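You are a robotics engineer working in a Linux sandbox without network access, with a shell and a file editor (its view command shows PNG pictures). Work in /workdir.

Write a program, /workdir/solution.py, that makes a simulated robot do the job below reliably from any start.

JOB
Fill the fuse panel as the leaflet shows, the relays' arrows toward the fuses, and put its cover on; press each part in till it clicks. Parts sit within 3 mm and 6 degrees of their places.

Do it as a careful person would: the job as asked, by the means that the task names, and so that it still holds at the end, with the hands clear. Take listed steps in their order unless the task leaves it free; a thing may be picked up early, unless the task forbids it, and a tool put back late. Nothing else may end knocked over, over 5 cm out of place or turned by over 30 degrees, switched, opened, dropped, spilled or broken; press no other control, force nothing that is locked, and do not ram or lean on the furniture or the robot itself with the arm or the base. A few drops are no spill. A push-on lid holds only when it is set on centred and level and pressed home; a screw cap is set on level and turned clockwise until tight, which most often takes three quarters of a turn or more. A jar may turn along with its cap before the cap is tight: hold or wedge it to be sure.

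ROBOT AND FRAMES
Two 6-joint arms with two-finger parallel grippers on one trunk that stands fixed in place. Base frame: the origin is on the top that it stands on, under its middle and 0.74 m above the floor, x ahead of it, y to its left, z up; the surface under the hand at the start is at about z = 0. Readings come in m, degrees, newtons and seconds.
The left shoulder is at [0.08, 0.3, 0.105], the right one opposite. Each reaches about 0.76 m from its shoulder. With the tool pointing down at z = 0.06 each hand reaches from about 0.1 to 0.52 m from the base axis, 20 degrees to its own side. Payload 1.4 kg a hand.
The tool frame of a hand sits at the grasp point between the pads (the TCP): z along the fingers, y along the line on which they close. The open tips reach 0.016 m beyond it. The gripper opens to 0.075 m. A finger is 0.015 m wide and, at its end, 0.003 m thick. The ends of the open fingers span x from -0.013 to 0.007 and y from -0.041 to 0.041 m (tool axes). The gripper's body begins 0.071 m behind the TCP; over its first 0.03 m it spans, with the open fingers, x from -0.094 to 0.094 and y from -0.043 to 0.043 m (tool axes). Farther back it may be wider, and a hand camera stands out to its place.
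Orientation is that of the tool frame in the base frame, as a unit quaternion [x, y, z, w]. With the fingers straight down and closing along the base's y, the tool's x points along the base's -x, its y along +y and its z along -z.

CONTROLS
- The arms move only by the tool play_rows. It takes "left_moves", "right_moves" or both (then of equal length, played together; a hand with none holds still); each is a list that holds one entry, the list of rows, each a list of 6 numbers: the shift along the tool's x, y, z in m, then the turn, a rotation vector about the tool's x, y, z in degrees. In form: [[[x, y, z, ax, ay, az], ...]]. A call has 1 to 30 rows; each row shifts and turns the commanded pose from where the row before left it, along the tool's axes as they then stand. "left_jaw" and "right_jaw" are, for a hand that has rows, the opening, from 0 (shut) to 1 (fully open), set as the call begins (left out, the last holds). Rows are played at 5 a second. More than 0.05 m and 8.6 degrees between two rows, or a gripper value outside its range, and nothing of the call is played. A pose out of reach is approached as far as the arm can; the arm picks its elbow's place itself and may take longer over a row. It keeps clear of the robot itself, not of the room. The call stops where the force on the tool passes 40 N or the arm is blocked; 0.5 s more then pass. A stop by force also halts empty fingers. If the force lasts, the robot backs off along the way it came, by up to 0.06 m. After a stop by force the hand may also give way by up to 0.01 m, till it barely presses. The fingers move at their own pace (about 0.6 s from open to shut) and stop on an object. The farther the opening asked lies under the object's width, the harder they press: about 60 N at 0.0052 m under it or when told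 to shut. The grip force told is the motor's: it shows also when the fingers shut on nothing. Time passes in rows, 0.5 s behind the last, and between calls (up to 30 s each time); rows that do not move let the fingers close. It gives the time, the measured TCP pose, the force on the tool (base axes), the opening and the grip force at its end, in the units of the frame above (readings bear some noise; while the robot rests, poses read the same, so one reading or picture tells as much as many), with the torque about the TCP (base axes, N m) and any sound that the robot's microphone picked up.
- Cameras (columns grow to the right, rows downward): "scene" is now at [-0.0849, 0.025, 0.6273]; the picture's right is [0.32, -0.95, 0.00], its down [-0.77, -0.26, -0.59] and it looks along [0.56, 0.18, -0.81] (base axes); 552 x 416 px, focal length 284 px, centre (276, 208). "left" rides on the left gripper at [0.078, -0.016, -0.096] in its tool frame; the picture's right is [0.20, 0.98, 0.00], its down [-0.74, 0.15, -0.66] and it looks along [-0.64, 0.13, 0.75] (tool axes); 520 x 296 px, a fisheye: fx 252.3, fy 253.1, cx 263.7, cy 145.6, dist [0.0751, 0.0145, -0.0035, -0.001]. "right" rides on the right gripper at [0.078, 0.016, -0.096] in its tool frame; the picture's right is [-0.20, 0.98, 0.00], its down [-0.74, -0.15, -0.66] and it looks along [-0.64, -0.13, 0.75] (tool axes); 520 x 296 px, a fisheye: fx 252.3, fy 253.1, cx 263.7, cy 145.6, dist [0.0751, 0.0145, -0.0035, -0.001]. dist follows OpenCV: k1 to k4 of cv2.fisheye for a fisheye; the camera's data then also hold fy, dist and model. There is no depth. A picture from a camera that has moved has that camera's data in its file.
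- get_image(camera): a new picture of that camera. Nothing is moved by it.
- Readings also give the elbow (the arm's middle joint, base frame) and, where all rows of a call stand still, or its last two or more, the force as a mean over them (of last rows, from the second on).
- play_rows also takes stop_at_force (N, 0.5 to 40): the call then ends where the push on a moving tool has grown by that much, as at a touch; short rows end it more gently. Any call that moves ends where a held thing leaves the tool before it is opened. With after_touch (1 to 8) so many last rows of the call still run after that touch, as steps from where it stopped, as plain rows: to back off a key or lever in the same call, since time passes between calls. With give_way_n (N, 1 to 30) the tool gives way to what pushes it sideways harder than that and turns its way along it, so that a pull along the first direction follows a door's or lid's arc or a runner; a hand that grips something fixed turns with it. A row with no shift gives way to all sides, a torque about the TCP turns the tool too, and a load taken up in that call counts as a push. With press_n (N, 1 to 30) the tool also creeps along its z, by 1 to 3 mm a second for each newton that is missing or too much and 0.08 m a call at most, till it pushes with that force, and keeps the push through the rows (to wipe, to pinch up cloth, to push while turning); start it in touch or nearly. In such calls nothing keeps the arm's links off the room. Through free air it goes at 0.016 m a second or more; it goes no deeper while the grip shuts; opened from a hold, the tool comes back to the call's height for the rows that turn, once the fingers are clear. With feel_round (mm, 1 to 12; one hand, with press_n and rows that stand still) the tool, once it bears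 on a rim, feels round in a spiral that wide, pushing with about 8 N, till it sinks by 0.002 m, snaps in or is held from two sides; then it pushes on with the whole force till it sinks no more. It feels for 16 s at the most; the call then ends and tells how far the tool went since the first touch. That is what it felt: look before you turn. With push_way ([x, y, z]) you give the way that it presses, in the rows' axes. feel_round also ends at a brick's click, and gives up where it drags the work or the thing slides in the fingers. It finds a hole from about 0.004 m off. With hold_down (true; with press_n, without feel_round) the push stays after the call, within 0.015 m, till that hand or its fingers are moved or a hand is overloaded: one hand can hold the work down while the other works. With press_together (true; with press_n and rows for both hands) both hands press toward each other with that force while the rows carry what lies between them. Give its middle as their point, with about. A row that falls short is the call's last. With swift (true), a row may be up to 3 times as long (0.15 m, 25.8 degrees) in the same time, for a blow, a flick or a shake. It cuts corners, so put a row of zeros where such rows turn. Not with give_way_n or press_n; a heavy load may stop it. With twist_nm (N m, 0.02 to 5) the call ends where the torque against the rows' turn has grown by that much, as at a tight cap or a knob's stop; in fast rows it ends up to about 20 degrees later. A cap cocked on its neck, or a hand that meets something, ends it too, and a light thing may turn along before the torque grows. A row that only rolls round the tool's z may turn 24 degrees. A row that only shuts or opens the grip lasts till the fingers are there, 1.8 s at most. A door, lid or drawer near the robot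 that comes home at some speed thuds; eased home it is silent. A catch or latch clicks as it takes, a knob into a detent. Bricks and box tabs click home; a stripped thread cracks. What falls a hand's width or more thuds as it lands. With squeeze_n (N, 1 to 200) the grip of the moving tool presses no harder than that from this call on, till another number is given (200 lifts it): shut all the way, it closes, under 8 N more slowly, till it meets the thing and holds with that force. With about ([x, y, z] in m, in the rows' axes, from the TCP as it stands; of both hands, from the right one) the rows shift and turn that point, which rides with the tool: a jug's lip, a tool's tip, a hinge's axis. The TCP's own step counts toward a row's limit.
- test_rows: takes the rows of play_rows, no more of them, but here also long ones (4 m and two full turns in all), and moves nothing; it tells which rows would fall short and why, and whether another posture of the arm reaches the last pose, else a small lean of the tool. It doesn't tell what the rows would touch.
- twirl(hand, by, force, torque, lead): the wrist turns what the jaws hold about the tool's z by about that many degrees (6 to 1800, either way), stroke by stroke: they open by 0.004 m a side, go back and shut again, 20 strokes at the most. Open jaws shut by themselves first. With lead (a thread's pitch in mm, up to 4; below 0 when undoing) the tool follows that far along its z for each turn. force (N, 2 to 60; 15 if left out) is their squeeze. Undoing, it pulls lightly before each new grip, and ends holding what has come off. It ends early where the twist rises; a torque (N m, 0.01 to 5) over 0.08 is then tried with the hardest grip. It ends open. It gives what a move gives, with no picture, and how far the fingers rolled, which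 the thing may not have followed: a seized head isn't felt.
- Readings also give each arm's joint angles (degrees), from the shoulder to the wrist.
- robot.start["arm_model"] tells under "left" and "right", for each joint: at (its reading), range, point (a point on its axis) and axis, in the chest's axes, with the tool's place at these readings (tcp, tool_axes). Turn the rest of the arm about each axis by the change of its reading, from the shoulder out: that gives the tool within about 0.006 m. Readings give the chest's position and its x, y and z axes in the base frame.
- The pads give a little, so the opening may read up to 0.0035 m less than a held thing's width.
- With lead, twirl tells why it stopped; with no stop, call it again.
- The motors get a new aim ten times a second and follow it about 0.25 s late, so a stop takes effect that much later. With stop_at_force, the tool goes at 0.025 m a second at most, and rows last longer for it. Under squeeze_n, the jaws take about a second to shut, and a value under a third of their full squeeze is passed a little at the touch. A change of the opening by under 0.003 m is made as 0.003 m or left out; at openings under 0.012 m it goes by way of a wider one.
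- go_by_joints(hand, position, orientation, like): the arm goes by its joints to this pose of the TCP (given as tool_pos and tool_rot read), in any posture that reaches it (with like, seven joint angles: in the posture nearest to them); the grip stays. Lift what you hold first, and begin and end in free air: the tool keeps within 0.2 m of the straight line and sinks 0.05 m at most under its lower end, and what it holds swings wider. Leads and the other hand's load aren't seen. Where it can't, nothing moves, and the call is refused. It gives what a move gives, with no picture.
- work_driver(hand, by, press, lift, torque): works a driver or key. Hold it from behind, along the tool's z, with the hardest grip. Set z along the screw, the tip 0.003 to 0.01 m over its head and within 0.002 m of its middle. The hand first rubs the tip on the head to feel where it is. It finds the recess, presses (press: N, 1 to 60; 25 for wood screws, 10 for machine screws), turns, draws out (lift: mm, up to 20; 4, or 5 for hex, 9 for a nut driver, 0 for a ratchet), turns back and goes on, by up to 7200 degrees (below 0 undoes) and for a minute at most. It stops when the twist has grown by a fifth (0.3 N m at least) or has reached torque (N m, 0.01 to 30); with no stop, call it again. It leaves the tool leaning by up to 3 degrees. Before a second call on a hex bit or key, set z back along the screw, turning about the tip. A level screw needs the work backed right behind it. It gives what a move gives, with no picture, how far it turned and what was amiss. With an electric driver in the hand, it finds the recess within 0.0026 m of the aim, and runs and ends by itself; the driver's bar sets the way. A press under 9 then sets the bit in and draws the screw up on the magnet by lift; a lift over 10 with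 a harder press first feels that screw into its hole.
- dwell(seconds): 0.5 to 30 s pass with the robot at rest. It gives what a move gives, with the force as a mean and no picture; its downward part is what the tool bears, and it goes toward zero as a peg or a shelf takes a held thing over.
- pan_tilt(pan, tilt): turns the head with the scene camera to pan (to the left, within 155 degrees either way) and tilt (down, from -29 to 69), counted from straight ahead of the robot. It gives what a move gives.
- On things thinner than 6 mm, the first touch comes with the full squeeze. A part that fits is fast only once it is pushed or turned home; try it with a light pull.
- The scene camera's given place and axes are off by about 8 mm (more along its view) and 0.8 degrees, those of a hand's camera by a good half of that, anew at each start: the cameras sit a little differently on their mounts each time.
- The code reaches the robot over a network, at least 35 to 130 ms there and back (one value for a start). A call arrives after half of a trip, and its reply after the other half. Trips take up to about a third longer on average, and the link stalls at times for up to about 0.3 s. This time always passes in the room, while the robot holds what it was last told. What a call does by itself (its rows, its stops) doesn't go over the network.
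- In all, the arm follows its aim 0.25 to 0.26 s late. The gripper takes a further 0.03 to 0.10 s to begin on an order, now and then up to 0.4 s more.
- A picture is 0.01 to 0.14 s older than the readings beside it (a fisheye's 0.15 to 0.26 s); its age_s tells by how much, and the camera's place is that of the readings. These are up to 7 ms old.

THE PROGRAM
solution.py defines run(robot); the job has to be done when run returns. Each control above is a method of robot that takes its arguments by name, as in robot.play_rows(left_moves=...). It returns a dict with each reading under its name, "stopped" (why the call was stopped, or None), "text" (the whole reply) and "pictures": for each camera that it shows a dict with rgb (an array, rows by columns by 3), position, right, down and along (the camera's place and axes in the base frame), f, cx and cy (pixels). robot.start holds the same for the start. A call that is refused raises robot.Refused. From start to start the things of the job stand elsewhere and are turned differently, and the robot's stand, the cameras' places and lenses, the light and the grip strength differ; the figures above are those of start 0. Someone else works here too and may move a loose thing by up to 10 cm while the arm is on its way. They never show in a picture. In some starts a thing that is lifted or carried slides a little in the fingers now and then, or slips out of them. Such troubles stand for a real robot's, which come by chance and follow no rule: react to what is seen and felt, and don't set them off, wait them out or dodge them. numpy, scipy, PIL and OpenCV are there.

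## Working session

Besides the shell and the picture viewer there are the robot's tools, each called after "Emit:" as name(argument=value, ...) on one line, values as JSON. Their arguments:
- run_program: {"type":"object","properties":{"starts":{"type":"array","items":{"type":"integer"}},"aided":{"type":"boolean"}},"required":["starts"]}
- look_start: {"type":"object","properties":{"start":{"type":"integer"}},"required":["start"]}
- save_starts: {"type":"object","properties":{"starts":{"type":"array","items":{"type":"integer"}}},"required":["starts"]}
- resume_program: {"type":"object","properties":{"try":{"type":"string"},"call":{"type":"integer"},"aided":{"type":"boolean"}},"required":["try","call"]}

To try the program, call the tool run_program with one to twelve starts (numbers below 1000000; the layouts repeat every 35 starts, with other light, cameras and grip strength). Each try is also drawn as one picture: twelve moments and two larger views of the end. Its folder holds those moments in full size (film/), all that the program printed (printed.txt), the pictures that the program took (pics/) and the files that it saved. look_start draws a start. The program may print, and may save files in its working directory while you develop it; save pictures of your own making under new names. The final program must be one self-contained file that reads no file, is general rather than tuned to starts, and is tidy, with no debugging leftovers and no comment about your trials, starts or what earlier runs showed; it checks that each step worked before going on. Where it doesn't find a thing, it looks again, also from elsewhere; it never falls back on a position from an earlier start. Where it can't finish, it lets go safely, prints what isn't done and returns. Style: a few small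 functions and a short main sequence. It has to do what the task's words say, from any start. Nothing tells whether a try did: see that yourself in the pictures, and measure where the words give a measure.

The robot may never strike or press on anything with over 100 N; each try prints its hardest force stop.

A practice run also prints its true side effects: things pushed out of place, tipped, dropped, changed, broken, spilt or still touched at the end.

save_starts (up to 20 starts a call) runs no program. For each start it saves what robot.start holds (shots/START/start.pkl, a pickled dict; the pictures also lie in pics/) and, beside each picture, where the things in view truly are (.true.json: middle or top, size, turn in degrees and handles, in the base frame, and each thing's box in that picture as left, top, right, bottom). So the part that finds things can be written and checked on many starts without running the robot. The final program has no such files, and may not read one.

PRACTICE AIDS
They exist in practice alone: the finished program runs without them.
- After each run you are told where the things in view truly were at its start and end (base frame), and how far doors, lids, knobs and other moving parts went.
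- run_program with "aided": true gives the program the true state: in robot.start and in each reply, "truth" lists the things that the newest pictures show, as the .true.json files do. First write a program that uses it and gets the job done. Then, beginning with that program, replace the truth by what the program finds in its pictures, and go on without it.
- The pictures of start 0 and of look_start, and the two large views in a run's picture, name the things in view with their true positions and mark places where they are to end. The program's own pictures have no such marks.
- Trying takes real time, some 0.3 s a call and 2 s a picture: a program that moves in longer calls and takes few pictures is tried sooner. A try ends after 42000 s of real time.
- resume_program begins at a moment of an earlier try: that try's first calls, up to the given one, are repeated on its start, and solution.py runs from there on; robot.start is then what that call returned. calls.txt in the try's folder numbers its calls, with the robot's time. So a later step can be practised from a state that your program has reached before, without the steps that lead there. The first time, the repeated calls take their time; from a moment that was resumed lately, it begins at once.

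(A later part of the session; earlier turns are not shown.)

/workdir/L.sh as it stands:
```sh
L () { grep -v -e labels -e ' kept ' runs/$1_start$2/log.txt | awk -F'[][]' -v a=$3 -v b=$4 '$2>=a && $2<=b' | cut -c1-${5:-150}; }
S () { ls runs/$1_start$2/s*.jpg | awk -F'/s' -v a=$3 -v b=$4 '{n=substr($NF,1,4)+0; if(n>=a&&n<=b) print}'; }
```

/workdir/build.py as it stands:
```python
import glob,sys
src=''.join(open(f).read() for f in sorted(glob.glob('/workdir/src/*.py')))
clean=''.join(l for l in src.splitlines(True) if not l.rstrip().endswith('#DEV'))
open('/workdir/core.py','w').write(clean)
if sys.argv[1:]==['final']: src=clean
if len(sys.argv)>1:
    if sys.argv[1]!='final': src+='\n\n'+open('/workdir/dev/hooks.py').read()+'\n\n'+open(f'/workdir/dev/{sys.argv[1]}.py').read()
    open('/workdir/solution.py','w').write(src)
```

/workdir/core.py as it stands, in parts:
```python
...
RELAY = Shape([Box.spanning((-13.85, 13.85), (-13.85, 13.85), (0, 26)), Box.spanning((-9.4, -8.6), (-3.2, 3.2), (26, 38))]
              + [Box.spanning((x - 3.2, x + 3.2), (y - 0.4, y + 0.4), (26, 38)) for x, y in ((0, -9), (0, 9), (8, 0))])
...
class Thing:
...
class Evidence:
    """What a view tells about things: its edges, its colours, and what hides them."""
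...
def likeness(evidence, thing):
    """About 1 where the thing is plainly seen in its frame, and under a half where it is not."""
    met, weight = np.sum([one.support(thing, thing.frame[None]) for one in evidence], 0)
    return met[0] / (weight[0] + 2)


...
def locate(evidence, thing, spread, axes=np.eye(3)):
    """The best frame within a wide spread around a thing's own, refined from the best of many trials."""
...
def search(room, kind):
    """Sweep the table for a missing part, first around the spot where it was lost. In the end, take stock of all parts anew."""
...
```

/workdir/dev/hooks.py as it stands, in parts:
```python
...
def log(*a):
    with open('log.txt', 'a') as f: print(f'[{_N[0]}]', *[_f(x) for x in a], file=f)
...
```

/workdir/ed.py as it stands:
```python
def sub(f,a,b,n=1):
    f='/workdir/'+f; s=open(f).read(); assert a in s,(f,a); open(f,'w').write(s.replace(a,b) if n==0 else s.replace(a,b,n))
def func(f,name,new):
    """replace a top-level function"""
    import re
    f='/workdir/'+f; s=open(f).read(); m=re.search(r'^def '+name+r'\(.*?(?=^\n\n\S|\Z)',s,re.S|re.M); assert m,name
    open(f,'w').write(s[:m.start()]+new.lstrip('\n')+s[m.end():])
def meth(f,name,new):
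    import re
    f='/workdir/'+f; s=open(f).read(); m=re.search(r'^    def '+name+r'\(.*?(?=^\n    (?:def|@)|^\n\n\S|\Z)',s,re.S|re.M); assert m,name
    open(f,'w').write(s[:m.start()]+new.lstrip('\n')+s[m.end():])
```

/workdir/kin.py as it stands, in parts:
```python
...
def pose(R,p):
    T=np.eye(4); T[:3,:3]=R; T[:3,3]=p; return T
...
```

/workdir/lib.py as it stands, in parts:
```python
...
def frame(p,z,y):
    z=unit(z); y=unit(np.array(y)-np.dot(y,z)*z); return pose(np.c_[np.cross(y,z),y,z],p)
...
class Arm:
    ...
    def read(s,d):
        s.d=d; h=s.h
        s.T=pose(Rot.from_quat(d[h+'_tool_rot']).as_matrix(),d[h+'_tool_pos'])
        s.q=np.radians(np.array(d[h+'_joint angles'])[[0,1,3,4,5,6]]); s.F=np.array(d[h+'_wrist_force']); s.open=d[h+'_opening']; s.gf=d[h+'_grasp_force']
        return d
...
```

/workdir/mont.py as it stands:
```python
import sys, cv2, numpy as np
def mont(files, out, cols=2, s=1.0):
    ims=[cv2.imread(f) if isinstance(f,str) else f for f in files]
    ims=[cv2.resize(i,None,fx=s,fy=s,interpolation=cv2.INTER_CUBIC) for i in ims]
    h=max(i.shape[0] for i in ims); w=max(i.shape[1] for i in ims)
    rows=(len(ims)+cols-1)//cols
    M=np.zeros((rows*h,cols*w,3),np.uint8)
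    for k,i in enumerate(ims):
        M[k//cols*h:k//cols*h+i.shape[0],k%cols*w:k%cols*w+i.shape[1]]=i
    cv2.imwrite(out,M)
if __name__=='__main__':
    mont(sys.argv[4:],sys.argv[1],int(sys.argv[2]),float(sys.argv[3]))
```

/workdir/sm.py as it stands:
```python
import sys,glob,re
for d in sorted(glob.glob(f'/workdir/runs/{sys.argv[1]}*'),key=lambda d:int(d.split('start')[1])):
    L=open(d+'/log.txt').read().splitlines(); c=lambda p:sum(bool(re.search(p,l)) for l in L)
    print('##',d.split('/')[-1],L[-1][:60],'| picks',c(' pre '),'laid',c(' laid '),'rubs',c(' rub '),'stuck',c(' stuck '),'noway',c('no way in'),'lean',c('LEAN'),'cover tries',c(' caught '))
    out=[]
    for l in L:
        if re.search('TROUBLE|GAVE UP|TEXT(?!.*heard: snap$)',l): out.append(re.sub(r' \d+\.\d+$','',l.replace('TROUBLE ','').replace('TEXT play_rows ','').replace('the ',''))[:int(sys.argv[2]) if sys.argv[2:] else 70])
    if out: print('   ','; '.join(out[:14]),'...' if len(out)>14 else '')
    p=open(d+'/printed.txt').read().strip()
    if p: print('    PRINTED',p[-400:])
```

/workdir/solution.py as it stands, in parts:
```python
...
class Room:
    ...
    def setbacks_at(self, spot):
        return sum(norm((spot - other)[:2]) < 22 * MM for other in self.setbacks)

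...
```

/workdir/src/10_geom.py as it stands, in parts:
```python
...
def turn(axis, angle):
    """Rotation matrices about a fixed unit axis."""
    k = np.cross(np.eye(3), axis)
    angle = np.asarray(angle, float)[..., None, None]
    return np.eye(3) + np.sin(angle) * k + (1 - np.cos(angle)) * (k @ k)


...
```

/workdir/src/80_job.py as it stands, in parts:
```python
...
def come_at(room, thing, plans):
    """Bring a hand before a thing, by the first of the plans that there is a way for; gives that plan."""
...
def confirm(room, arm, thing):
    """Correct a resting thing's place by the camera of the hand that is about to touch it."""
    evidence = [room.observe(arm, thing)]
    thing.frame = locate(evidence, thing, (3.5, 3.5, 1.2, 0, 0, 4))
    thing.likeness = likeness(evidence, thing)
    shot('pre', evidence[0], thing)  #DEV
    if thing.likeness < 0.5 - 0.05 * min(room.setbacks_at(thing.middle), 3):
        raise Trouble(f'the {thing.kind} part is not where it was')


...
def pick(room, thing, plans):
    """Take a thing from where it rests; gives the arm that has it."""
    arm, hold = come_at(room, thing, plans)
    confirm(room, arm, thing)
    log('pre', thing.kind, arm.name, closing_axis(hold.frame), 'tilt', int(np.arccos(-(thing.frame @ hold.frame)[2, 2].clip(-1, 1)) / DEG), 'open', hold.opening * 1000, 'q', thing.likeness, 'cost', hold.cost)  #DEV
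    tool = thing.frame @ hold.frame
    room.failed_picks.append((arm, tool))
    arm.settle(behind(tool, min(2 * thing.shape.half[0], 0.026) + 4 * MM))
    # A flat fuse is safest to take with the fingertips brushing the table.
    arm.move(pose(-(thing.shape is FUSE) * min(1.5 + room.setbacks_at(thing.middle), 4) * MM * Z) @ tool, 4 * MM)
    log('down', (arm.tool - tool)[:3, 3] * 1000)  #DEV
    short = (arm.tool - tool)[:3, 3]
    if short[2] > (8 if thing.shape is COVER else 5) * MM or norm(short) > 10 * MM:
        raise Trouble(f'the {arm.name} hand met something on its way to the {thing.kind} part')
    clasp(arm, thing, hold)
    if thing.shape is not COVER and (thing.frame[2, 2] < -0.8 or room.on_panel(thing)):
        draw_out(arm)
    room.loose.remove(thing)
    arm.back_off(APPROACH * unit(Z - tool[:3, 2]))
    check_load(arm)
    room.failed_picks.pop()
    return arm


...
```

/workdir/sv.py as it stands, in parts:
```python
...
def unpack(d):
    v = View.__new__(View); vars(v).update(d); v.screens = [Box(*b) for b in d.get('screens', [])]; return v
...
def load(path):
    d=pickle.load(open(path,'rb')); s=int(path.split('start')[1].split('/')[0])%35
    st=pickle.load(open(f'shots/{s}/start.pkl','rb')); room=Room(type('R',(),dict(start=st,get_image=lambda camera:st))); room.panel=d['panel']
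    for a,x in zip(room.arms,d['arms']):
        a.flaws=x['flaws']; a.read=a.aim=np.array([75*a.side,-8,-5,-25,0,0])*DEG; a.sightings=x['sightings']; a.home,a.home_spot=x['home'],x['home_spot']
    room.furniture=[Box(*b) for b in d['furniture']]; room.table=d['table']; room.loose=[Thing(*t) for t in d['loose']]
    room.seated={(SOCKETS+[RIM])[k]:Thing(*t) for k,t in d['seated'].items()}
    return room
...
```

View /workdir/v/b1.png

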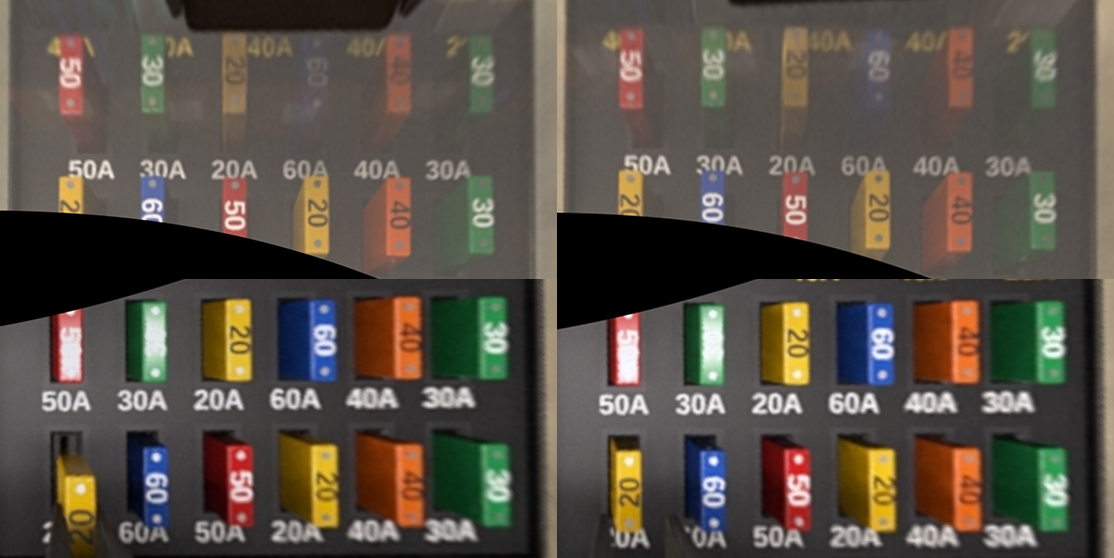

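Emit:
run_program(starts=[119,120,121,123,124,126,127,128])

```text
start 119: the program ran to its end; ended at 3008 s after 1987 calls; force stops 2, the hardest at 48 N; side effects: none; picture: runs/057_start119/film.png
truly, at the start (base frame, m): fifty amp fuse middle [0.452, 0.338, 0.005], turned -108.0 degrees; thirty amp fuse middle [0.448, 0.168, 0.005], turned -148.0 degrees; twenty amp fuse middle [0.492, 0.229, 0.005], turned 65.0 degrees; sixty amp fuse middle [0.491, 0.514, 0.005], turned -104.0 degrees; forty amp fuse middle [0.154, 0.219, 0.005], turned 125.0 degrees; thirty amp fuse middle [0.203, 0.493, 0.005], turned -136.0 degrees; twenty amp fuse middle [0.416, 0.441, 0.005], turned -96.0 degrees; sixty amp fuse middle [0.386, 0.366, 0.005], turned 26.0 degrees; fifty amp fuse middle [0.274, 0.36, 0.005], turned -23.0 degrees; twenty amp fuse middle [0.479, 0.578, 0.005], turned 114.0 degrees; forty amp fuse middle [0.155, 0.307, 0.005], turned 130.0 degrees; thirty amp fuse middle [0.336, 0.347, 0.007], turned 68.0 degrees; grey relay middle [0.138, -0.13, 0.014], turned -10.0 degrees; white relay middle [0.178, 0.144, 0.014], turned 97.0 degrees; grey relay middle [0.181, -0.243, 0.014], turned -31.0 degrees; grey relay middle [0.556, 0.122, 0.014], turned -176.0 degrees
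truly, at the end (base frame, m): fifty amp fuse middle [0.279, 0.215, 0.039], turned 90.0 degrees; thirty amp fuse middle [0.331, 0.245, 0.039], turned 90.0 degrees; twenty amp fuse middle [0.331, 0.215, 0.039], turned 90.0 degrees; sixty amp fuse middle [0.279, 0.245, 0.039], turned 90.0 degrees; forty amp fuse middle [0.331, 0.155, 0.039], turned 90.0 degrees; thirty amp fuse middle [0.279, 0.125, 0.039], turned -90.0 degrees; twenty amp fuse middle [0.279, 0.275, 0.038], turned 90.0 degrees; sixty amp fuse middle [0.331, 0.185, 0.039], turned 90.0 degrees; fifty amp fuse middle [0.331, 0.275, 0.039], turned 90.0 degrees; twenty amp fuse middle [0.279, 0.185, 0.039], turned 90.0 degrees; forty amp fuse middle [0.279, 0.155, 0.038], turned 90.0 degrees; thirty amp fuse middle [0.331, 0.125, 0.039], turned 90.0 degrees; grey relay middle [0.383, 0.158, 0.042], turned -91.0 degrees; white relay middle [0.383, 0.242, 0.042], turned -90.0 degrees; grey relay middle [0.383, 0.2, 0.042], turned -91.0 degrees; grey relay middle [0.383, 0.284, 0.042], turned -91.0 degrees

start 120: the program ran to its end; ended at 2850 s after 1786 calls; force stops 0; side effects: none; picture: runs/057_start120/film.png
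truly, at the start (base frame, m): fifty amp fuse middle [0.137, 0.25, 0.005], turned 172.0 degrees; thirty amp fuse middle [0.502, 0.173, 0.005], turned -169.0 degrees; twenty amp fuse middle [0.249, 0.262, 0.005], turned -52.0 degrees; sixty amp fuse middle [0.158, 0.1, 0.005], turned 10.0 degrees; forty amp fuse middle [0.485, 0.303, 0.005], turned -87.0 degrees; thirty amp fuse middle [0.204, 0.086, 0.005], turned 84.0 degrees; twenty amp fuse middle [0.208, 0.228, 0.005], turned 114.0 degrees; sixty amp fuse middle [0.517, 0.507, 0.005], turned -63.0 degrees; fifty amp fuse middle [0.212, 0.349, 0.005], turned -31.0 degrees; twenty amp fuse middle [0.351, 0.578, 0.005], turned -155.0 degrees; forty amp fuse middle [0.223, 0.154, 0.005], turned -98.0 degrees; thirty amp fuse middle [0.454, 0.107, 0.005], turned 171.0 degrees; grey relay middle [0.498, -0.014, 0.014], turned -45.0 degrees; white relay middle [0.335, -0.133, 0.014], turned 168.0 degrees; grey relay middle [0.189, -0.001, 0.014], turned 136.0 degrees; grey relay middle [0.172, -0.061, 0.014], turned 23.0 degrees
truly, at the end (base frame, m): fifty amp fuse middle [0.279, 0.115, 0.039], turned 90.0 degrees; thirty amp fuse middle [0.279, 0.025, 0.039], turned 90.0 degrees; twenty amp fuse middle [0.279, 0.085, 0.039], turned 90.0 degrees; sixty amp fuse middle [0.331, 0.085, 0.039], turned 90.0 degrees; forty amp fuse middle [0.279, 0.055, 0.039], turned 90.0 degrees; thirty amp fuse middle [0.331, 0.145, 0.04], turned 90.0 degrees; twenty amp fuse middle [0.331, 0.115, 0.039], turned 90.0 degrees; sixty amp fuse middle [0.279, 0.145, 0.039], turned 90.0 degrees; fifty amp fuse middle [0.331, 0.175, 0.039], turned 90.0 degrees; twenty amp fuse middle [0.279, 0.175, 0.039], turned 90.0 degrees; forty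 amp fuse middle [0.331, 0.055, 0.039], turned 90.0 degrees; thirty amp fuse middle [0.331, 0.025, 0.039], turned 90.0 degrees; grey relay middle [0.384, 0.058, 0.042], turned -90.0 degrees; white relay middle [0.383, 0.016, 0.042], turned -90.0 degrees; grey relay middle [0.383, 0.184, 0.042], turned -90.0 degrees; grey relay middle [0.383, 0.1, 0.042], turned -91.0 degrees

start 121: the program ran to its end; ended at 2959 s after 1918 calls; force stops 1, the hardest at 45 N; side effects: none; picture: runs/057_start121/film.png
truly, at the start (base frame, m): fifty amp fuse middle [0.491, 0.062, 0.005], turned -157.0 degrees; thirty amp fuse middle [0.493, -0.014, 0.005], turned 164.0 degrees; twenty amp fuse middle [0.48, 0.236, 0.005], turned -36.0 degrees; sixty amp fuse middle [0.49, -0.077, 0.005], turned 120.0 degrees; forty amp fuse middle [0.432, 0.071, 0.005], turned 21.0 degrees; thirty amp fuse middle [0.188, 0.191, 0.005], turned 128.0 degrees; twenty amp fuse middle [0.101, -0.165, 0.005], turned -121.0 degrees; sixty amp fuse middle [0.219, -0.128, 0.005], turned -14.0 degrees; fifty amp fuse middle [0.326, -0.065, 0.009], turned 90.0 degrees; twenty amp fuse middle [0.359, 0.304, 0.005], turned -12.0 degrees; forty amp fuse middle [0.417, 0.163, 0.005], turned 12.0 degrees; thirty amp fuse middle [0.081, 0.029, 0.005], turned -123.0 degrees; grey relay middle [0.343, -0.365, 0.014], turned -162.0 degrees; white relay middle [0.173, -0.201, 0.014], turned -130.0 degrees; grey relay middle [0.108, -0.657, 0.014], turned -4.0 degrees; grey relay middle [0.381, -0.449, 0.014], turned -152.0 degrees
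truly, at the end (base frame, m): fifty amp fuse middle [0.279, -0.185, 0.039], turned 90.0 degrees; thirty amp fuse middle [0.331, -0.155, 0.039], turned 90.0 degrees; twenty amp fuse middle [0.279, -0.215, 0.039], turned 90.0 degrees; sixty amp fuse middle [0.279, -0.155, 0.039], turned 90.0 degrees; forty amp fuse middle [0.331, -0.245, 0.039], turned 90.0 degrees; thirty amp fuse middle [0.331, -0.275, 0.038], turned 90.0 degrees; twenty amp fuse middle [0.331, -0.185, 0.039], turned 90.0 degrees; sixty amp fuse middle [0.331, -0.215, 0.038], turned 90.0 degrees; fifty amp fuse middle [0.331, -0.125, 0.039], turned 90.0 degrees; twenty amp fuse middle [0.279, -0.125, 0.039], turned 90.0 degrees; forty amp fuse middle [0.279, -0.245, 0.039], turned 90.0 degrees; thirty amp fuse middle [0.279, -0.275, 0.039], turned 90.0 degrees; grey relay middle [0.383, -0.116, 0.041], turned -90.0 degrees; white relay middle [0.383, -0.158, 0.042], turned -90.0 degrees; grey relay middle [0.383, -0.242, 0.042], turned -90.0 degrees; grey relay middle [0.383, -0.2, 0.042], turned -90.0 degrees

start 123: the program ran to its end; ended at 3228 s after 1993 calls; force stops 1, the hardest at 42 N; side effects: none; picture: runs/057_start123/film.png
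truly, at the start (base frame, m): fifty amp fuse middle [0.478, 0.365, 0.005], turned -158.0 degrees; thirty amp fuse middle [0.353, 0.374, 0.005], turned 122.0 degrees; twenty amp fuse middle [0.494, 0.243, 0.005], turned 92.0 degrees; sixty amp fuse middle [0.193, 0.185, 0.005], turned -144.0 degrees; forty amp fuse middle [0.206, 0.655, 0.005], turned 76.0 degrees; thirty amp fuse middle [0.311, 0.334, 0.009], turned 136.0 degrees; twenty amp fuse middle [0.493, 0.545, 0.005], turned 65.0 degrees; sixty amp fuse middle [0.453, 0.665, 0.005], turned -80.0 degrees; fifty amp fuse middle [0.216, 0.515, 0.005], turned 178.0 degrees; twenty amp fuse middle [0.43, 0.513, 0.005], turned 58.0 degrees; forty amp fuse middle [0.414, 0.37, 0.005], turned -148.0 degrees; thirty amp fuse middle [0.17, 0.278, 0.005], turned -46.0 degrees; grey relay middle [0.119, 0.161, 0.014], turned 108.0 degrees; white relay middle [0.433, 0.053, 0.014], turned -30.0 degrees; grey relay middle [0.445, 0.124, 0.014], turned 159.0 degrees; grey relay middle [0.213, 0.093, 0.014], turned 87.0 degrees
truly, at the end (base frame, m): fifty amp fuse middle [0.331, 0.275, 0.039], turned 90.0 degrees; thirty amp fuse middle [0.279, 0.125, 0.039], turned 90.0 degrees; twenty amp fuse middle [0.331, 0.215, 0.038], turned 90.0 degrees; sixty amp fuse middle [0.331, 0.185, 0.039], turned 90.0 degrees; forty amp fuse middle [0.279, 0.155, 0.039], turned 90.0 degrees; thirty amp fuse middle [0.331, 0.125, 0.038], turned 90.0 degrees; twenty amp fuse middle [0.279, 0.185, 0.039], turned 90.0 degrees; sixty amp fuse middle [0.279, 0.245, 0.039], turned 90.0 degrees; fifty amp fuse middle [0.279, 0.215, 0.039], turned 90.0 degrees; twenty amp fuse middle [0.279, 0.275, 0.038], turned 90.0 degrees; forty amp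 fuse middle [0.331, 0.155, 0.039], turned 90.0 degrees; thirty amp fuse middle [0.331, 0.245, 0.039], turned 90.0 degrees; grey relay middle [0.383, 0.158, 0.042], turned -91.0 degrees; white relay middle [0.383, 0.242, 0.041], turned -90.0 degrees; grey relay middle [0.383, 0.284, 0.042], turned -90.0 degrees; grey relay middle [0.383, 0.2, 0.042], turned -91.0 degrees

start 124: the program ran to its end; ended at 2848 s after 1758 calls; force stops 0; side effects: none; picture: runs/057_start124/film.png
truly, at the start (base frame, m): fifty amp fuse middle [0.289, 0.332, 0.005], turned -158.0 degrees; thirty amp fuse middle [0.181, 0.195, 0.005], turned 5.0 degrees; twenty amp fuse middle [0.428, 0.061, 0.005], turned -95.0 degrees; sixty amp fuse middle [0.425, -0.144, 0.005], turned -84.0 degrees; forty amp fuse middle [0.347, -0.021, 0.005], turned -25.0 degrees; thirty amp fuse middle [0.435, 0.229, 0.005], turned 99.0 degrees; twenty amp fuse middle [0.257, -0.019, 0.009], turned 142.0 degrees; sixty amp fuse middle [0.168, -0.121, 0.005], turned -12.0 degrees; fifty amp fuse middle [0.18, 0.002, 0.005], turned 108.0 degrees; twenty amp fuse middle [0.228, 0.321, 0.005], turned -29.0 degrees; forty amp fuse middle [0.368, 0.037, 0.005], turned 135.0 degrees; thirty amp fuse middle [0.385, 0.172, 0.005], turned 121.0 degrees; grey relay middle [0.333, -0.395, 0.014], turned 87.0 degrees; white relay middle [0.16, -0.237, 0.014], turned 37.0 degrees; grey relay middle [0.14, -0.483, 0.014], turned -23.0 degrees; grey relay middle [0.384, -0.223, 0.014], turned 0.0 degrees
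truly, at the end (base frame, m): fifty amp fuse middle [0.281, -0.075, 0.039], turned 90.0 degrees; thirty amp fuse middle [0.281, -0.225, 0.039], turned 90.0 degrees; twenty amp fuse middle [0.229, -0.165, 0.039], turned 90.0 degrees; sixty amp fuse middle [0.281, -0.165, 0.039], turned 90.0 degrees; forty amp fuse middle [0.229, -0.195, 0.039], turned 90.0 degrees; thirty amp fuse middle [0.281, -0.105, 0.039], turned 90.0 degrees; twenty amp fuse middle [0.229, -0.075, 0.038], turned -90.0 degrees; sixty amp fuse middle [0.229, -0.105, 0.039], turned 90.0 degrees; fifty amp fuse middle [0.229, -0.135, 0.039], turned 90.0 degrees; twenty amp fuse middle [0.281, -0.135, 0.039], turned 90.0 degrees; forty amp fuse middle [0.281, -0.195, 0.039], turned 90.0 degrees; thirty amp fuse middle [0.229, -0.225, 0.039], turned 90.0 degrees; grey relay middle [0.333, -0.15, 0.042], turned -90.0 degrees; white relay middle [0.333, -0.108, 0.042], turned -90.0 degrees; grey relay middle [0.333, -0.192, 0.041], turned -90.0 degrees; grey relay middle [0.333, -0.066, 0.042], turned -90.0 degrees

start 126: the program ran to its end; ended at 2679 s after 1766 calls; force stops 1, the hardest at 40 N; side effects: none; picture: runs/057_start126/film.png
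truly, at the start (base frame, m): fifty amp fuse middle [0.379, -0.003, 0.005], turned 58.0 degrees; thirty amp fuse middle [0.455, 0.003, 0.005], turned 110.0 degrees; twenty amp fuse middle [0.101, -0.023, 0.005], turned 138.0 degrees; sixty amp fuse middle [0.21, -0.107, 0.005], turned 2.0 degrees; forty amp fuse middle [0.452, 0.233, 0.005], turned 164.0 degrees; thirty amp fuse middle [0.346, 0.305, 0.005], turned -114.0 degrees; twenty amp fuse middle [0.3, -0.005, 0.005], turned -27.0 degrees; sixty amp fuse middle [0.429, 0.086, 0.005], turned 104.0 degrees; fifty amp fuse middle [0.2, 0.092, 0.005], turned 127.0 degrees; twenty amp fuse middle [0.467, 0.177, 0.005], turned -25.0 degrees; forty amp fuse middle [0.487, 0.292, 0.005], turned 144.0 degrees; thirty amp fuse middle [0.139, -0.092, 0.005], turned -39.0 degrees; grey relay middle [0.472, -0.27, 0.014], turned 68.0 degrees; white relay middle [0.448, -0.16, 0.014], turned 157.0 degrees; grey relay middle [0.208, -0.659, 0.014], turned -61.0 degrees; grey relay middle [0.173, -0.514, 0.014], turned 177.0 degrees
truly, at the end (base frame, m): fifty amp fuse middle [0.279, -0.135, 0.038], turned 90.0 degrees; thirty amp fuse middle [0.279, -0.225, 0.039], turned 90.0 degrees; twenty amp fuse middle [0.331, -0.135, 0.039], turned 90.0 degrees; sixty amp fuse middle [0.331, -0.165, 0.039], turned 90.0 degrees; forty amp fuse middle [0.331, -0.195, 0.039], turned 90.0 degrees; thirty amp fuse middle [0.331, -0.225, 0.039], turned 90.0 degrees; twenty amp fuse middle [0.279, -0.165, 0.039], turned 90.0 degrees; sixty amp fuse middle [0.279, -0.105, 0.038], turned 90.0 degrees; fifty amp fuse middle [0.331, -0.075, 0.039], turned 90.0 degrees; twenty amp fuse middle [0.279, -0.075, 0.039], turned 90.0 degrees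; forty amp fuse middle [0.279, -0.195, 0.039], turned 90.0 degrees; thirty amp fuse middle [0.331, -0.105, 0.039], turned 90.0 degrees; grey relay middle [0.383, -0.15, 0.042], turned -89.0 degrees; white relay middle [0.383, -0.108, 0.041], turned -90.0 degrees; grey relay middle [0.383, -0.192, 0.041], turned -90.0 degrees; grey relay middle [0.383, -0.066, 0.041], turned -90.0 degrees

start 127: the program ran to its end; ended at 3130 s after 2066 calls; force stops 0; side effects: none; picture: runs/057_start127/film.png
truly, at the start (base frame, m): fifty amp fuse middle [0.495, 0.283, 0.005], turned 155.0 degrees; thirty amp fuse middle [0.473, 0.349, 0.005], turned -138.0 degrees; twenty amp fuse middle [0.193, 0.442, 0.005], turned 15.0 degrees; sixty amp fuse middle [0.457, 0.519, 0.005], turned -176.0 degrees; forty amp fuse middle [0.258, 0.54, 0.005], turned -51.0 degrees; thirty amp fuse middle [0.442, 0.272, 0.005], turned -131.0 degrees; sixty amp fuse middle [0.478, 0.416, 0.005], turned -114.0 degrees; fifty amp fuse middle [0.142, 0.154, 0.005], turned 4.0 degrees; twenty amp fuse middle [0.201, 0.183, 0.005], turned -2.0 degrees; forty amp fuse middle [0.413, 0.399, 0.005], turned 174.0 degrees; thirty amp fuse middle [0.388, 0.233, 0.005], turned 98.0 degrees; grey relay middle [0.356, -0.404, 0.014], turned 108.0 degrees; white relay middle [0.087, -0.116, 0.014], turned 50.0 degrees; grey relay middle [0.216, -0.011, 0.014], turned -105.0 degrees; grey relay middle [0.438, 0.086, 0.014], turned 98.0 degrees; white relay middle [0.458, -0.001, 0.014], turned -102.0 degrees
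truly, at the end (base frame, m): fifty amp fuse middle [0.279, 0.115, 0.038], turned 90.0 degrees; thirty amp fuse middle [0.279, 0.025, 0.038], turned 90.0 degrees; twenty amp fuse middle [0.279, 0.085, 0.039], turned 90.0 degrees; sixty amp fuse middle [0.279, 0.145, 0.039], turned 90.0 degrees; forty amp fuse middle [0.279, 0.055, 0.038], turned -90.0 degrees; thirty amp fuse middle [0.331, 0.145, 0.038], turned 90.0 degrees; twenty amp fuse middle [0.279, 0.175, 0.039], turned 90.0 degrees; sixty amp fuse middle [0.331, 0.085, 0.039], turned 90.0 degrees; fifty amp fuse middle [0.331, 0.175, 0.039], turned 90.0 degrees; twenty amp fuse middle [0.331, 0.115, 0.039], turned 90.0 degrees; forty amp fuse middle [0.331, 0.055, 0.039], turned 90.0 degrees; thirty amp fuse middle [0.331, 0.025, 0.038], turned 90.0 degrees; grey relay middle [0.383, 0.058, 0.042], turned -90.0 degrees; white relay middle [0.384, 0.016, 0.042], turned -90.0 degrees; grey relay middle [0.383, 0.1, 0.041], turned -90.0 degrees; grey relay middle [0.383, 0.184, 0.042], turned -91.0 degrees

start 128: the program ran to its end; ended at 2962 s after 1903 calls; force stops 0; side effects: none; picture: runs/057_start128/film.png
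truly, at the start (base frame, m): fifty amp fuse middle [0.349, -0.033, 0.005], turned -144.0 degrees; thirty amp fuse middle [0.124, 0.079, 0.005], turned -149.0 degrees; twenty amp fuse middle [0.43, 0.051, 0.005], turned -125.0 degrees; sixty amp fuse middle [0.417, -0.044, 0.005], turned -167.0 degrees; forty amp fuse middle [0.513, -0.025, 0.005], turned 142.0 degrees; thirty amp fuse middle [0.375, 0.202, 0.005], turned -171.0 degrees; twenty amp fuse middle [0.22, -0.132, 0.005], turned 98.0 degrees; sixty amp fuse middle [0.317, 0.287, 0.005], turned 40.0 degrees; fifty amp fuse middle [0.12, -0.005, 0.005], turned 172.0 degrees; twenty amp fuse middle [0.09, -0.143, 0.005], turned 173.0 degrees; forty amp fuse middle [0.51, 0.155, 0.005], turned 27.0 degrees; thirty amp fuse middle [0.232, 0.254, 0.005], turned 176.0 degrees; grey relay middle [0.255, -0.505, 0.025], turned -90.0 degrees; white relay middle [0.165, -0.326, 0.014], turned -18.0 degrees; grey relay middle [0.08, -0.464, 0.014], turned -90.0 degrees; grey relay middle [0.163, -0.185, 0.014], turned 8.0 degrees
truly, at the end (base frame, m): fifty amp fuse middle [0.279, -0.185, 0.038], turned 90.0 degrees; thirty amp fuse middle [0.331, -0.275, 0.039], turned 90.0 degrees; twenty amp fuse middle [0.279, -0.215, 0.039], turned 90.0 degrees; sixty amp fuse middle [0.279, -0.155, 0.039], turned 90.0 degrees; forty amp fuse middle [0.279, -0.245, 0.039], turned 90.0 degrees; thirty amp fuse middle [0.279, -0.275, 0.039], turned 90.0 degrees; twenty amp fuse middle [0.331, -0.185, 0.039], turned 90.0 degrees; sixty amp fuse middle [0.331, -0.215, 0.038], turned 90.0 degrees; fifty amp fuse middle [0.331, -0.125, 0.039], turned 90.0 degrees; twenty amp fuse middle [0.279, -0.125, 0.039], turned 90.0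 degrees; forty amp fuse middle [0.331, -0.245, 0.039], turned 90.0 degrees; thirty amp fuse middle [0.331, -0.155, 0.039], turned 90.0 degrees; grey relay middle [0.383, -0.242, 0.041], turned -90.0 degrees; white relay middle [0.383, -0.158, 0.042], turned -90.0 degrees; grey relay middle [0.383, -0.2, 0.042], turned -90.0 degrees; grey relay middle [0.383, -0.116, 0.042], turned -90.0 degrees
```

```bash
cd /workdir; python3 sm.py 057 60
```

```text
## 057_start119 [1987] END 18 3008.5 cpu 319 MB 252 | picks 33 laid 14 rubs 17 stuck 0 noway 0 lean 7 cover tries 1
    [1272] left hand missed orange part 
## 057_start120 [1786] END 18 2850.1 cpu 292 MB 249 | picks 25 laid 7 rubs 17 stuck 0 noway 0 lean 1 cover tries 1
    [669]  left hand out of reach, approached as far as arm can:; [995] no hand can get at red part 
## 057_start121 [1918] END 18 2959.3 cpu 315 MB 255 | picks 28 laid 9 rubs 19 stuck 0 noway 0 lean 2 cover tries 1
    [538] row 17 (right hand): force on tool passed its limit at; [538] right arm was stopped: stopped in row 17 (right hand):; [976]  left hand out of reach, approached as far as arm can:; [976] left arm fell short; [1120] right hand missed blue part 
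## 057_start123 [1993] END 18 3227.9 cpu 297 MB 246 | picks 33 laid 14 rubs 17 stuck 0 noway 0 lean 2 cover tries 1
    [585]  right hand out of reach, approached as far as arm can; [585] right arm fell short 
## 057_start124 [1758] END 18 2847.8 cpu 335 MB 257 | picks 24 laid 6 rubs 17 stuck 0 noway 0 lean 2 cover tries 1
## 057_start126 [1766] END 18 2679.2 cpu 279 MB 252 | picks 24 laid 6 rubs 17 stuck 0 noway 0 lean 0 cover tries 1
    [826] yellow part is not where it was; [939] right hand missed green part; [1629] a part is not where it was 
## 057_start127 [2066] END 18 3129.6 cpu 445 MB 310 | picks 23 laid 5 rubs 17 stuck 0 noway 0 lean 0 cover tries 1
    [499] white part is not where it was; [605] white part is not where it was; [626] white part is not where it was; [666] a part is not where it was; [678] a part is not where it was; [852] white part is not where it was; [1040] no free way for left arm; [1719] no hand can get at yellow part 
## 057_start128 [1903] END 18 2962.0 cpu 302 MB 253 | picks 30 laid 11 rubs 17 stuck 0 noway 0 lean 3 cover tries 1
    [574] a part is not where it was; [1442] left hand met something on its way to red part 
```

```bash
cd /workdir && . ./L.sh; grep ' found ' runs/057_start127/log.txt; L 057 127 470 1060 150 | grep -e inspected -e searched -e TROUBLE -e stock -e ' pre ' -e seated -e dragged; python3 - <<'E'
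from sv import *
room=load('runs/057_start127/k.state'); print([(t.kind,(t.middle*1000).round().tolist()) for t in room.loose if t.shape is RELAY]); print([(b.frame[:3,3]*1000).round() for b in room.furniture])
E
S 057 127 470 900 | grep pre
```

```text
[205] found cover red red orange orange yellow yellow yellow green green green blue blue grey grey white grey white
[475] === seated 3 cpu 77
[492] inspected white [86.7 -119.2 14.7] [-1.0 0.0 0.0] 0.82 762.8
[499] TROUBLE the white part is not where it was 774.1
[505] inspected grey [358.0 -408.4 13.8] [-1.0 0.0 0.0] 0.84 781.9
[512] pre grey right 1 tilt 15 open 43.7 q 0.84 cost 0.3
[581] === seated 4 cpu 96
[598] inspected white [84.2 -118.0 17.0] [0.0 1.0 0.0] 0.91 924.7
[605] TROUBLE the white part is not where it was 942.1
[619] inspected white [86.3 -118.9 14.4] [-0.1 1.0 0.0] 1.04 962.4
[626] TROUBLE the white part is not where it was 977.7
[648] searched white 5 [454.1 222.2 25.0] 1.49 7.71
[666] inspected None 1037.9
[666] TROUBLE a part is not where it was 1037.9
[678] inspected None 1051.5
[678] TROUBLE a part is not where it was 1051.5
[702] searched white 6 [-72.8 225.0 13.0] 0.71 3.42
[778] searched white 24 [-94.0 226.8 13.0] 0.63 1.91
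[833] searched white 37 [83.4 -123.2 13.8] 0.94 4.28
[833] stock 18
[845] inspected white [85.5 -123.5 12.8] [0.1 -1.0 -0.2] 0.9 1329.9
[852] TROUBLE the white part is not where it was 1346.0
[866] inspected white [85.9 -117.6 13.2] [-0.0 -1.0 0.0] 0.87 1367.7
[873] pre white right 0 tilt 14 open 43.7 q 0.86 cost 0.3
[925] === seated 5 cpu 265
[931] inspected red [135.6 152.3 4.5] [-1.0 0.0 0.0] 1.22 1470.4
[939] pre red right 1 tilt 14 open 45.2 q 1.05 cost 0.82
[998] === seated 6 cpu 276
[1004] inspected yellow [198.2 182.0 4.5] [-1.0 0.0 0.0] 1.24 1579.1
[1011] pre yellow left 1 tilt 0 open 45.2 q 1.2 cost 0.23
[1040] TROUBLE no free way for the left arm 1633.1
[1058] inspected yellow [168.0 -76.8 4.5] [-1.0 0.0 0.0] 1.32 1697.1
[('grey', [444.0, 82.0, 14.0]), ('grey', [219.0, -4.0, 14.0]), ('white', [84.0, -117.0, 14.0]), ('grey', [358.0, -409.0, 14.0]), ('white', [461.0, 5.0, 14.0])]
[array([697., 225.,  30.]), array([648., 225., 111.]), array([327., 390.,   9.]), array([ 257., -210.,    9.])]
runs/057_start127/s0499_pre.jpg
runs/057_start127/s0512_pre.jpg
runs/057_start127/s0605_pre.jpg
runs/057_start127/s0626_pre.jpg
runs/057_start127/s0852_pre.jpg
runs/057_start127/s0873_pre.jpg
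```

```bash
cd /workdir && d=runs/057_start127; python3 mont.py v/b2.png 3 0.8 $d/s0499_pre.jpg $d/s0605_pre.jpg $d/s0626_pre.jpg $d/s0852_pre.jpg $d/s0873_pre.jpg; python3 -c "
import cv2; print(cv2.imread('v/b2.png').shape)"; grep -n -A12 '^def shot' dev/hooks.py | cut -c1-260
```

```text
(576, 864, 3)
39:def shot(name, ev, thing):
40-    v = ev.view; c = v.pixels(thing.middle); half, s = (60, 3) if thing.kind != 'cover' else (180, 1); x0, y0 = c - half
41-    im = cv2.warpAffine(((v.rgb / 255) ** 0.75 * 255).astype(np.uint8)[..., ::-1].copy(), np.array([[s, 0, -x0 * s], [0, s, -y0 * s]], float), (2 * half * s,) * 2, flags=cv2.INTER_CUBIC)
42-    for b in thing.boxes:
43-        for p in (v.pixels(place(b.frame, [p for p in grid(*[np.linspace(-1, 1, 7)] * 3) if (abs(p) == 1).sum() > 1] * b.half)) - [x0, y0]) * s: cv2.circle(im, tuple((p * 16).astype(int)), 10, (255, 0, 255), -1, cv2.LINE_AA, 4)
44-    cv2.putText(im, f'{_N[0]} {name}', (2, 14), 0, 0.5, (255, 255, 0)); cv2.imwrite(f's{_N[0]:04d}_{name}.jpg', im)
45-    _pk.dump(dict(view=pack(v), kind=thing.kind, frame=thing.frame), open(f's{_N[0]:04d}_{name}.pkl', 'wb'))
46-def restore(robot, path):
47-    d = _pk.load(open(path, 'rb')); room = Room(robot); room.panel = d['panel']; room.furniture = [Box(*b) for b in d['furniture']]
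48-    room.table, room.loose, room.seated = d.get('table'), [Thing(*t) for t in d.get('loose', [])], {(SOCKETS + [RIM])[k]: Thing(*t) for k, t in d.get('seated', {}).items()}
49-    room.setbacks, room.lost, room.random = d.get('setbacks', []), d.get('lost'), d.get('random', room.random)
50-    for a, s in zip(room.arms, d['arms']):
51-        a.flaws, a.sightings, a.aim, a.anchored, a.tables, a.home, a.home_spot = s['flaws'], s['sightings'], s['aim'], s.get('anchored', True), s['tables'], s['home'], s['home_spot']
```

View /workdir/v/b2.png

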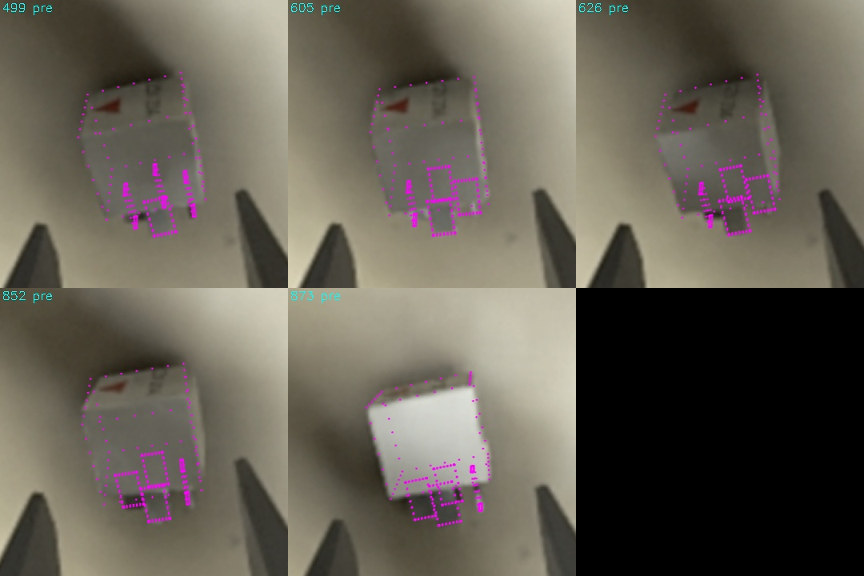

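```bash
cd /workdir && cat > t82.py <<'E'
from sv import *
import re
bad=[];good=[]
for d in sorted(glob.glob('runs/05[3-7]_start*')):
    if not glob.glob(d+'/log.txt'): continue
    L=open(d+'/log.txt').read().splitlines()
    for l in L:
        if re.search(r'TROUBLE the \w+ part is not where',l): bad.append(f'{d}/s{int(l[1:l.index("]")]):04d}_pre.pkl')
    good+=[float(re.search(r' q (\S+)',l)[1]) for l in L if ' pre ' in l]
print('accepted',np.percentile(good,[0,1,5,50]))
for f in bad:
    d=pickle.load(open(f,'rb')); ev=[Evidence(unpack(d['view']))]; t=Thing(d['kind'],d['frame']); q=likeness(ev,t); es=[]
    for a in range(4):
        u=Thing(t.kind,pose(0.05*turn(Z,a*np.pi/2)@X)@t.frame); u.frame=locate(ev,u,(3.5,3.5,1.2,0,0,4)); es.append(round(float(likeness(ev,u)),2))
    print(f[5:-8],t.kind,round(float(q),2),es)
mont([f[:-3]+'jpg' for f in bad if '127' not in f],'v/b3.png',4,0.6)
E
python3 t82.py
```

```text
accepted [0.6 0.7 0.8 1.1]
053_start112/s1626 red 0.35 [-0.01, 0.05, 0.22, 0.29]
056_start113/s0435 white -0.21 [-0.01, 0.41, -0.06, 0.09]
057_start126/s0826 yellow -0.1 [0.1, 0.17, 1.24, 0.05]
057_start127/s0499 white 0.48 [-0.07, -0.09, -0.02, -0.06]
057_start127/s0605 white 0.42 [-0.0, -0.09, -0.0, -0.09]
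057_start127/s0626 white 0.36 [-0.04, -0.07, -0.02, -0.11]
057_start127/s0852 white 0.27 [-0.07, -0.05, -0.04, -0.09]
```

View /workdir/v/b3.png

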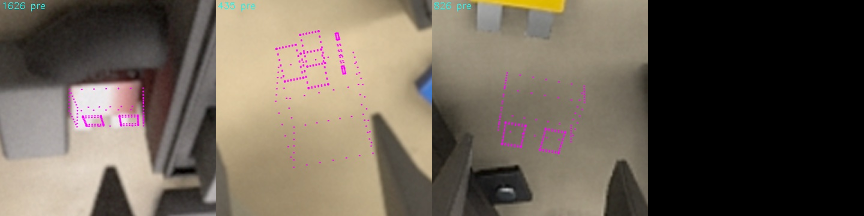

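```bash
cd /workdir && cat > e.py <<'E'
from ed import *
sub('src/80_job.py','thing.likeness < 0.5 - 0.05 * min(room.setbacks_at(thing.middle), 3)','thing.likeness < 0.45 - 0.1 * min(room.setbacks_at(thing.middle), 2)')
sub('src/80_job.py','''    arm, hold = come_at(room, thing, plans)
    confirm''','''    arm, hold = come_at(room, thing, plans)
    room.failed_picks.append((arm, thing.frame @ hold.frame))
    confirm''')
sub('src/80_job.py','''    room.failed_picks.append((arm, tool))
''','')
E
python3 e.py; python3 build.py final; awk 'length>140 {print FNR": "$0}' solution.py
```

```text
1093:     foot, _ = match_outline(chart, np.array([0.02, 0.213]), Box.spanning((190, 280), (-100, 300), (-40, -40)).at(room.panel), np.arange(-20, 21, 2) * DEG)
1095:     boxes = [Box.spanning((0, 300), (-222, 222), (0, 60)).at(foot), Box.spanning((0, 80), (-222, 222), (0, 290)).at(foot @ spin(Y, 27 * DEG))]
1131:     fits = [refine([evidence], thing, frame, (2.5, 2.5, 0, 0, 0, 6), rounds=6, count=60) for _, frame in sorted(fits, key=lambda f: -f[0])[:8]]
1217:             room.loose += [thing for thing in fit_blobs(room, evidence, kind, count, levels, free & ~taken) if thing.likeness > 0.62][:count]
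1246:         shown = [other for other in room.loose if other.kind != 'cover' and (other is thing or norm(other.middle - spot) < 0.06 and nearest_views(evidence, other.middle, 1))]
1409:     for arm, frame, distance in [(giver, inv(giver.load.frame), 0), (taker, hold.frame, 0), (giver, inv(giver.load.frame), 0.05), (taker, hold.frame, 0.05)]:
1537:     return 1.5 * turn(Z, np.arange(8) * 60 * DEG) @ X * (np.arange(8) < 6)[:, None] + np.outer(np.interp(range(8), (0, 3), (before, force)), Z)
1893:         frame, width = pose(18 * MM * Z) @ ACROSS[axis] @ spin(Y, lean * DEG) @ spin(Z, flip) @ pose(-TIP * Z), 2 * COVER.boxes[1].half[axis]
```

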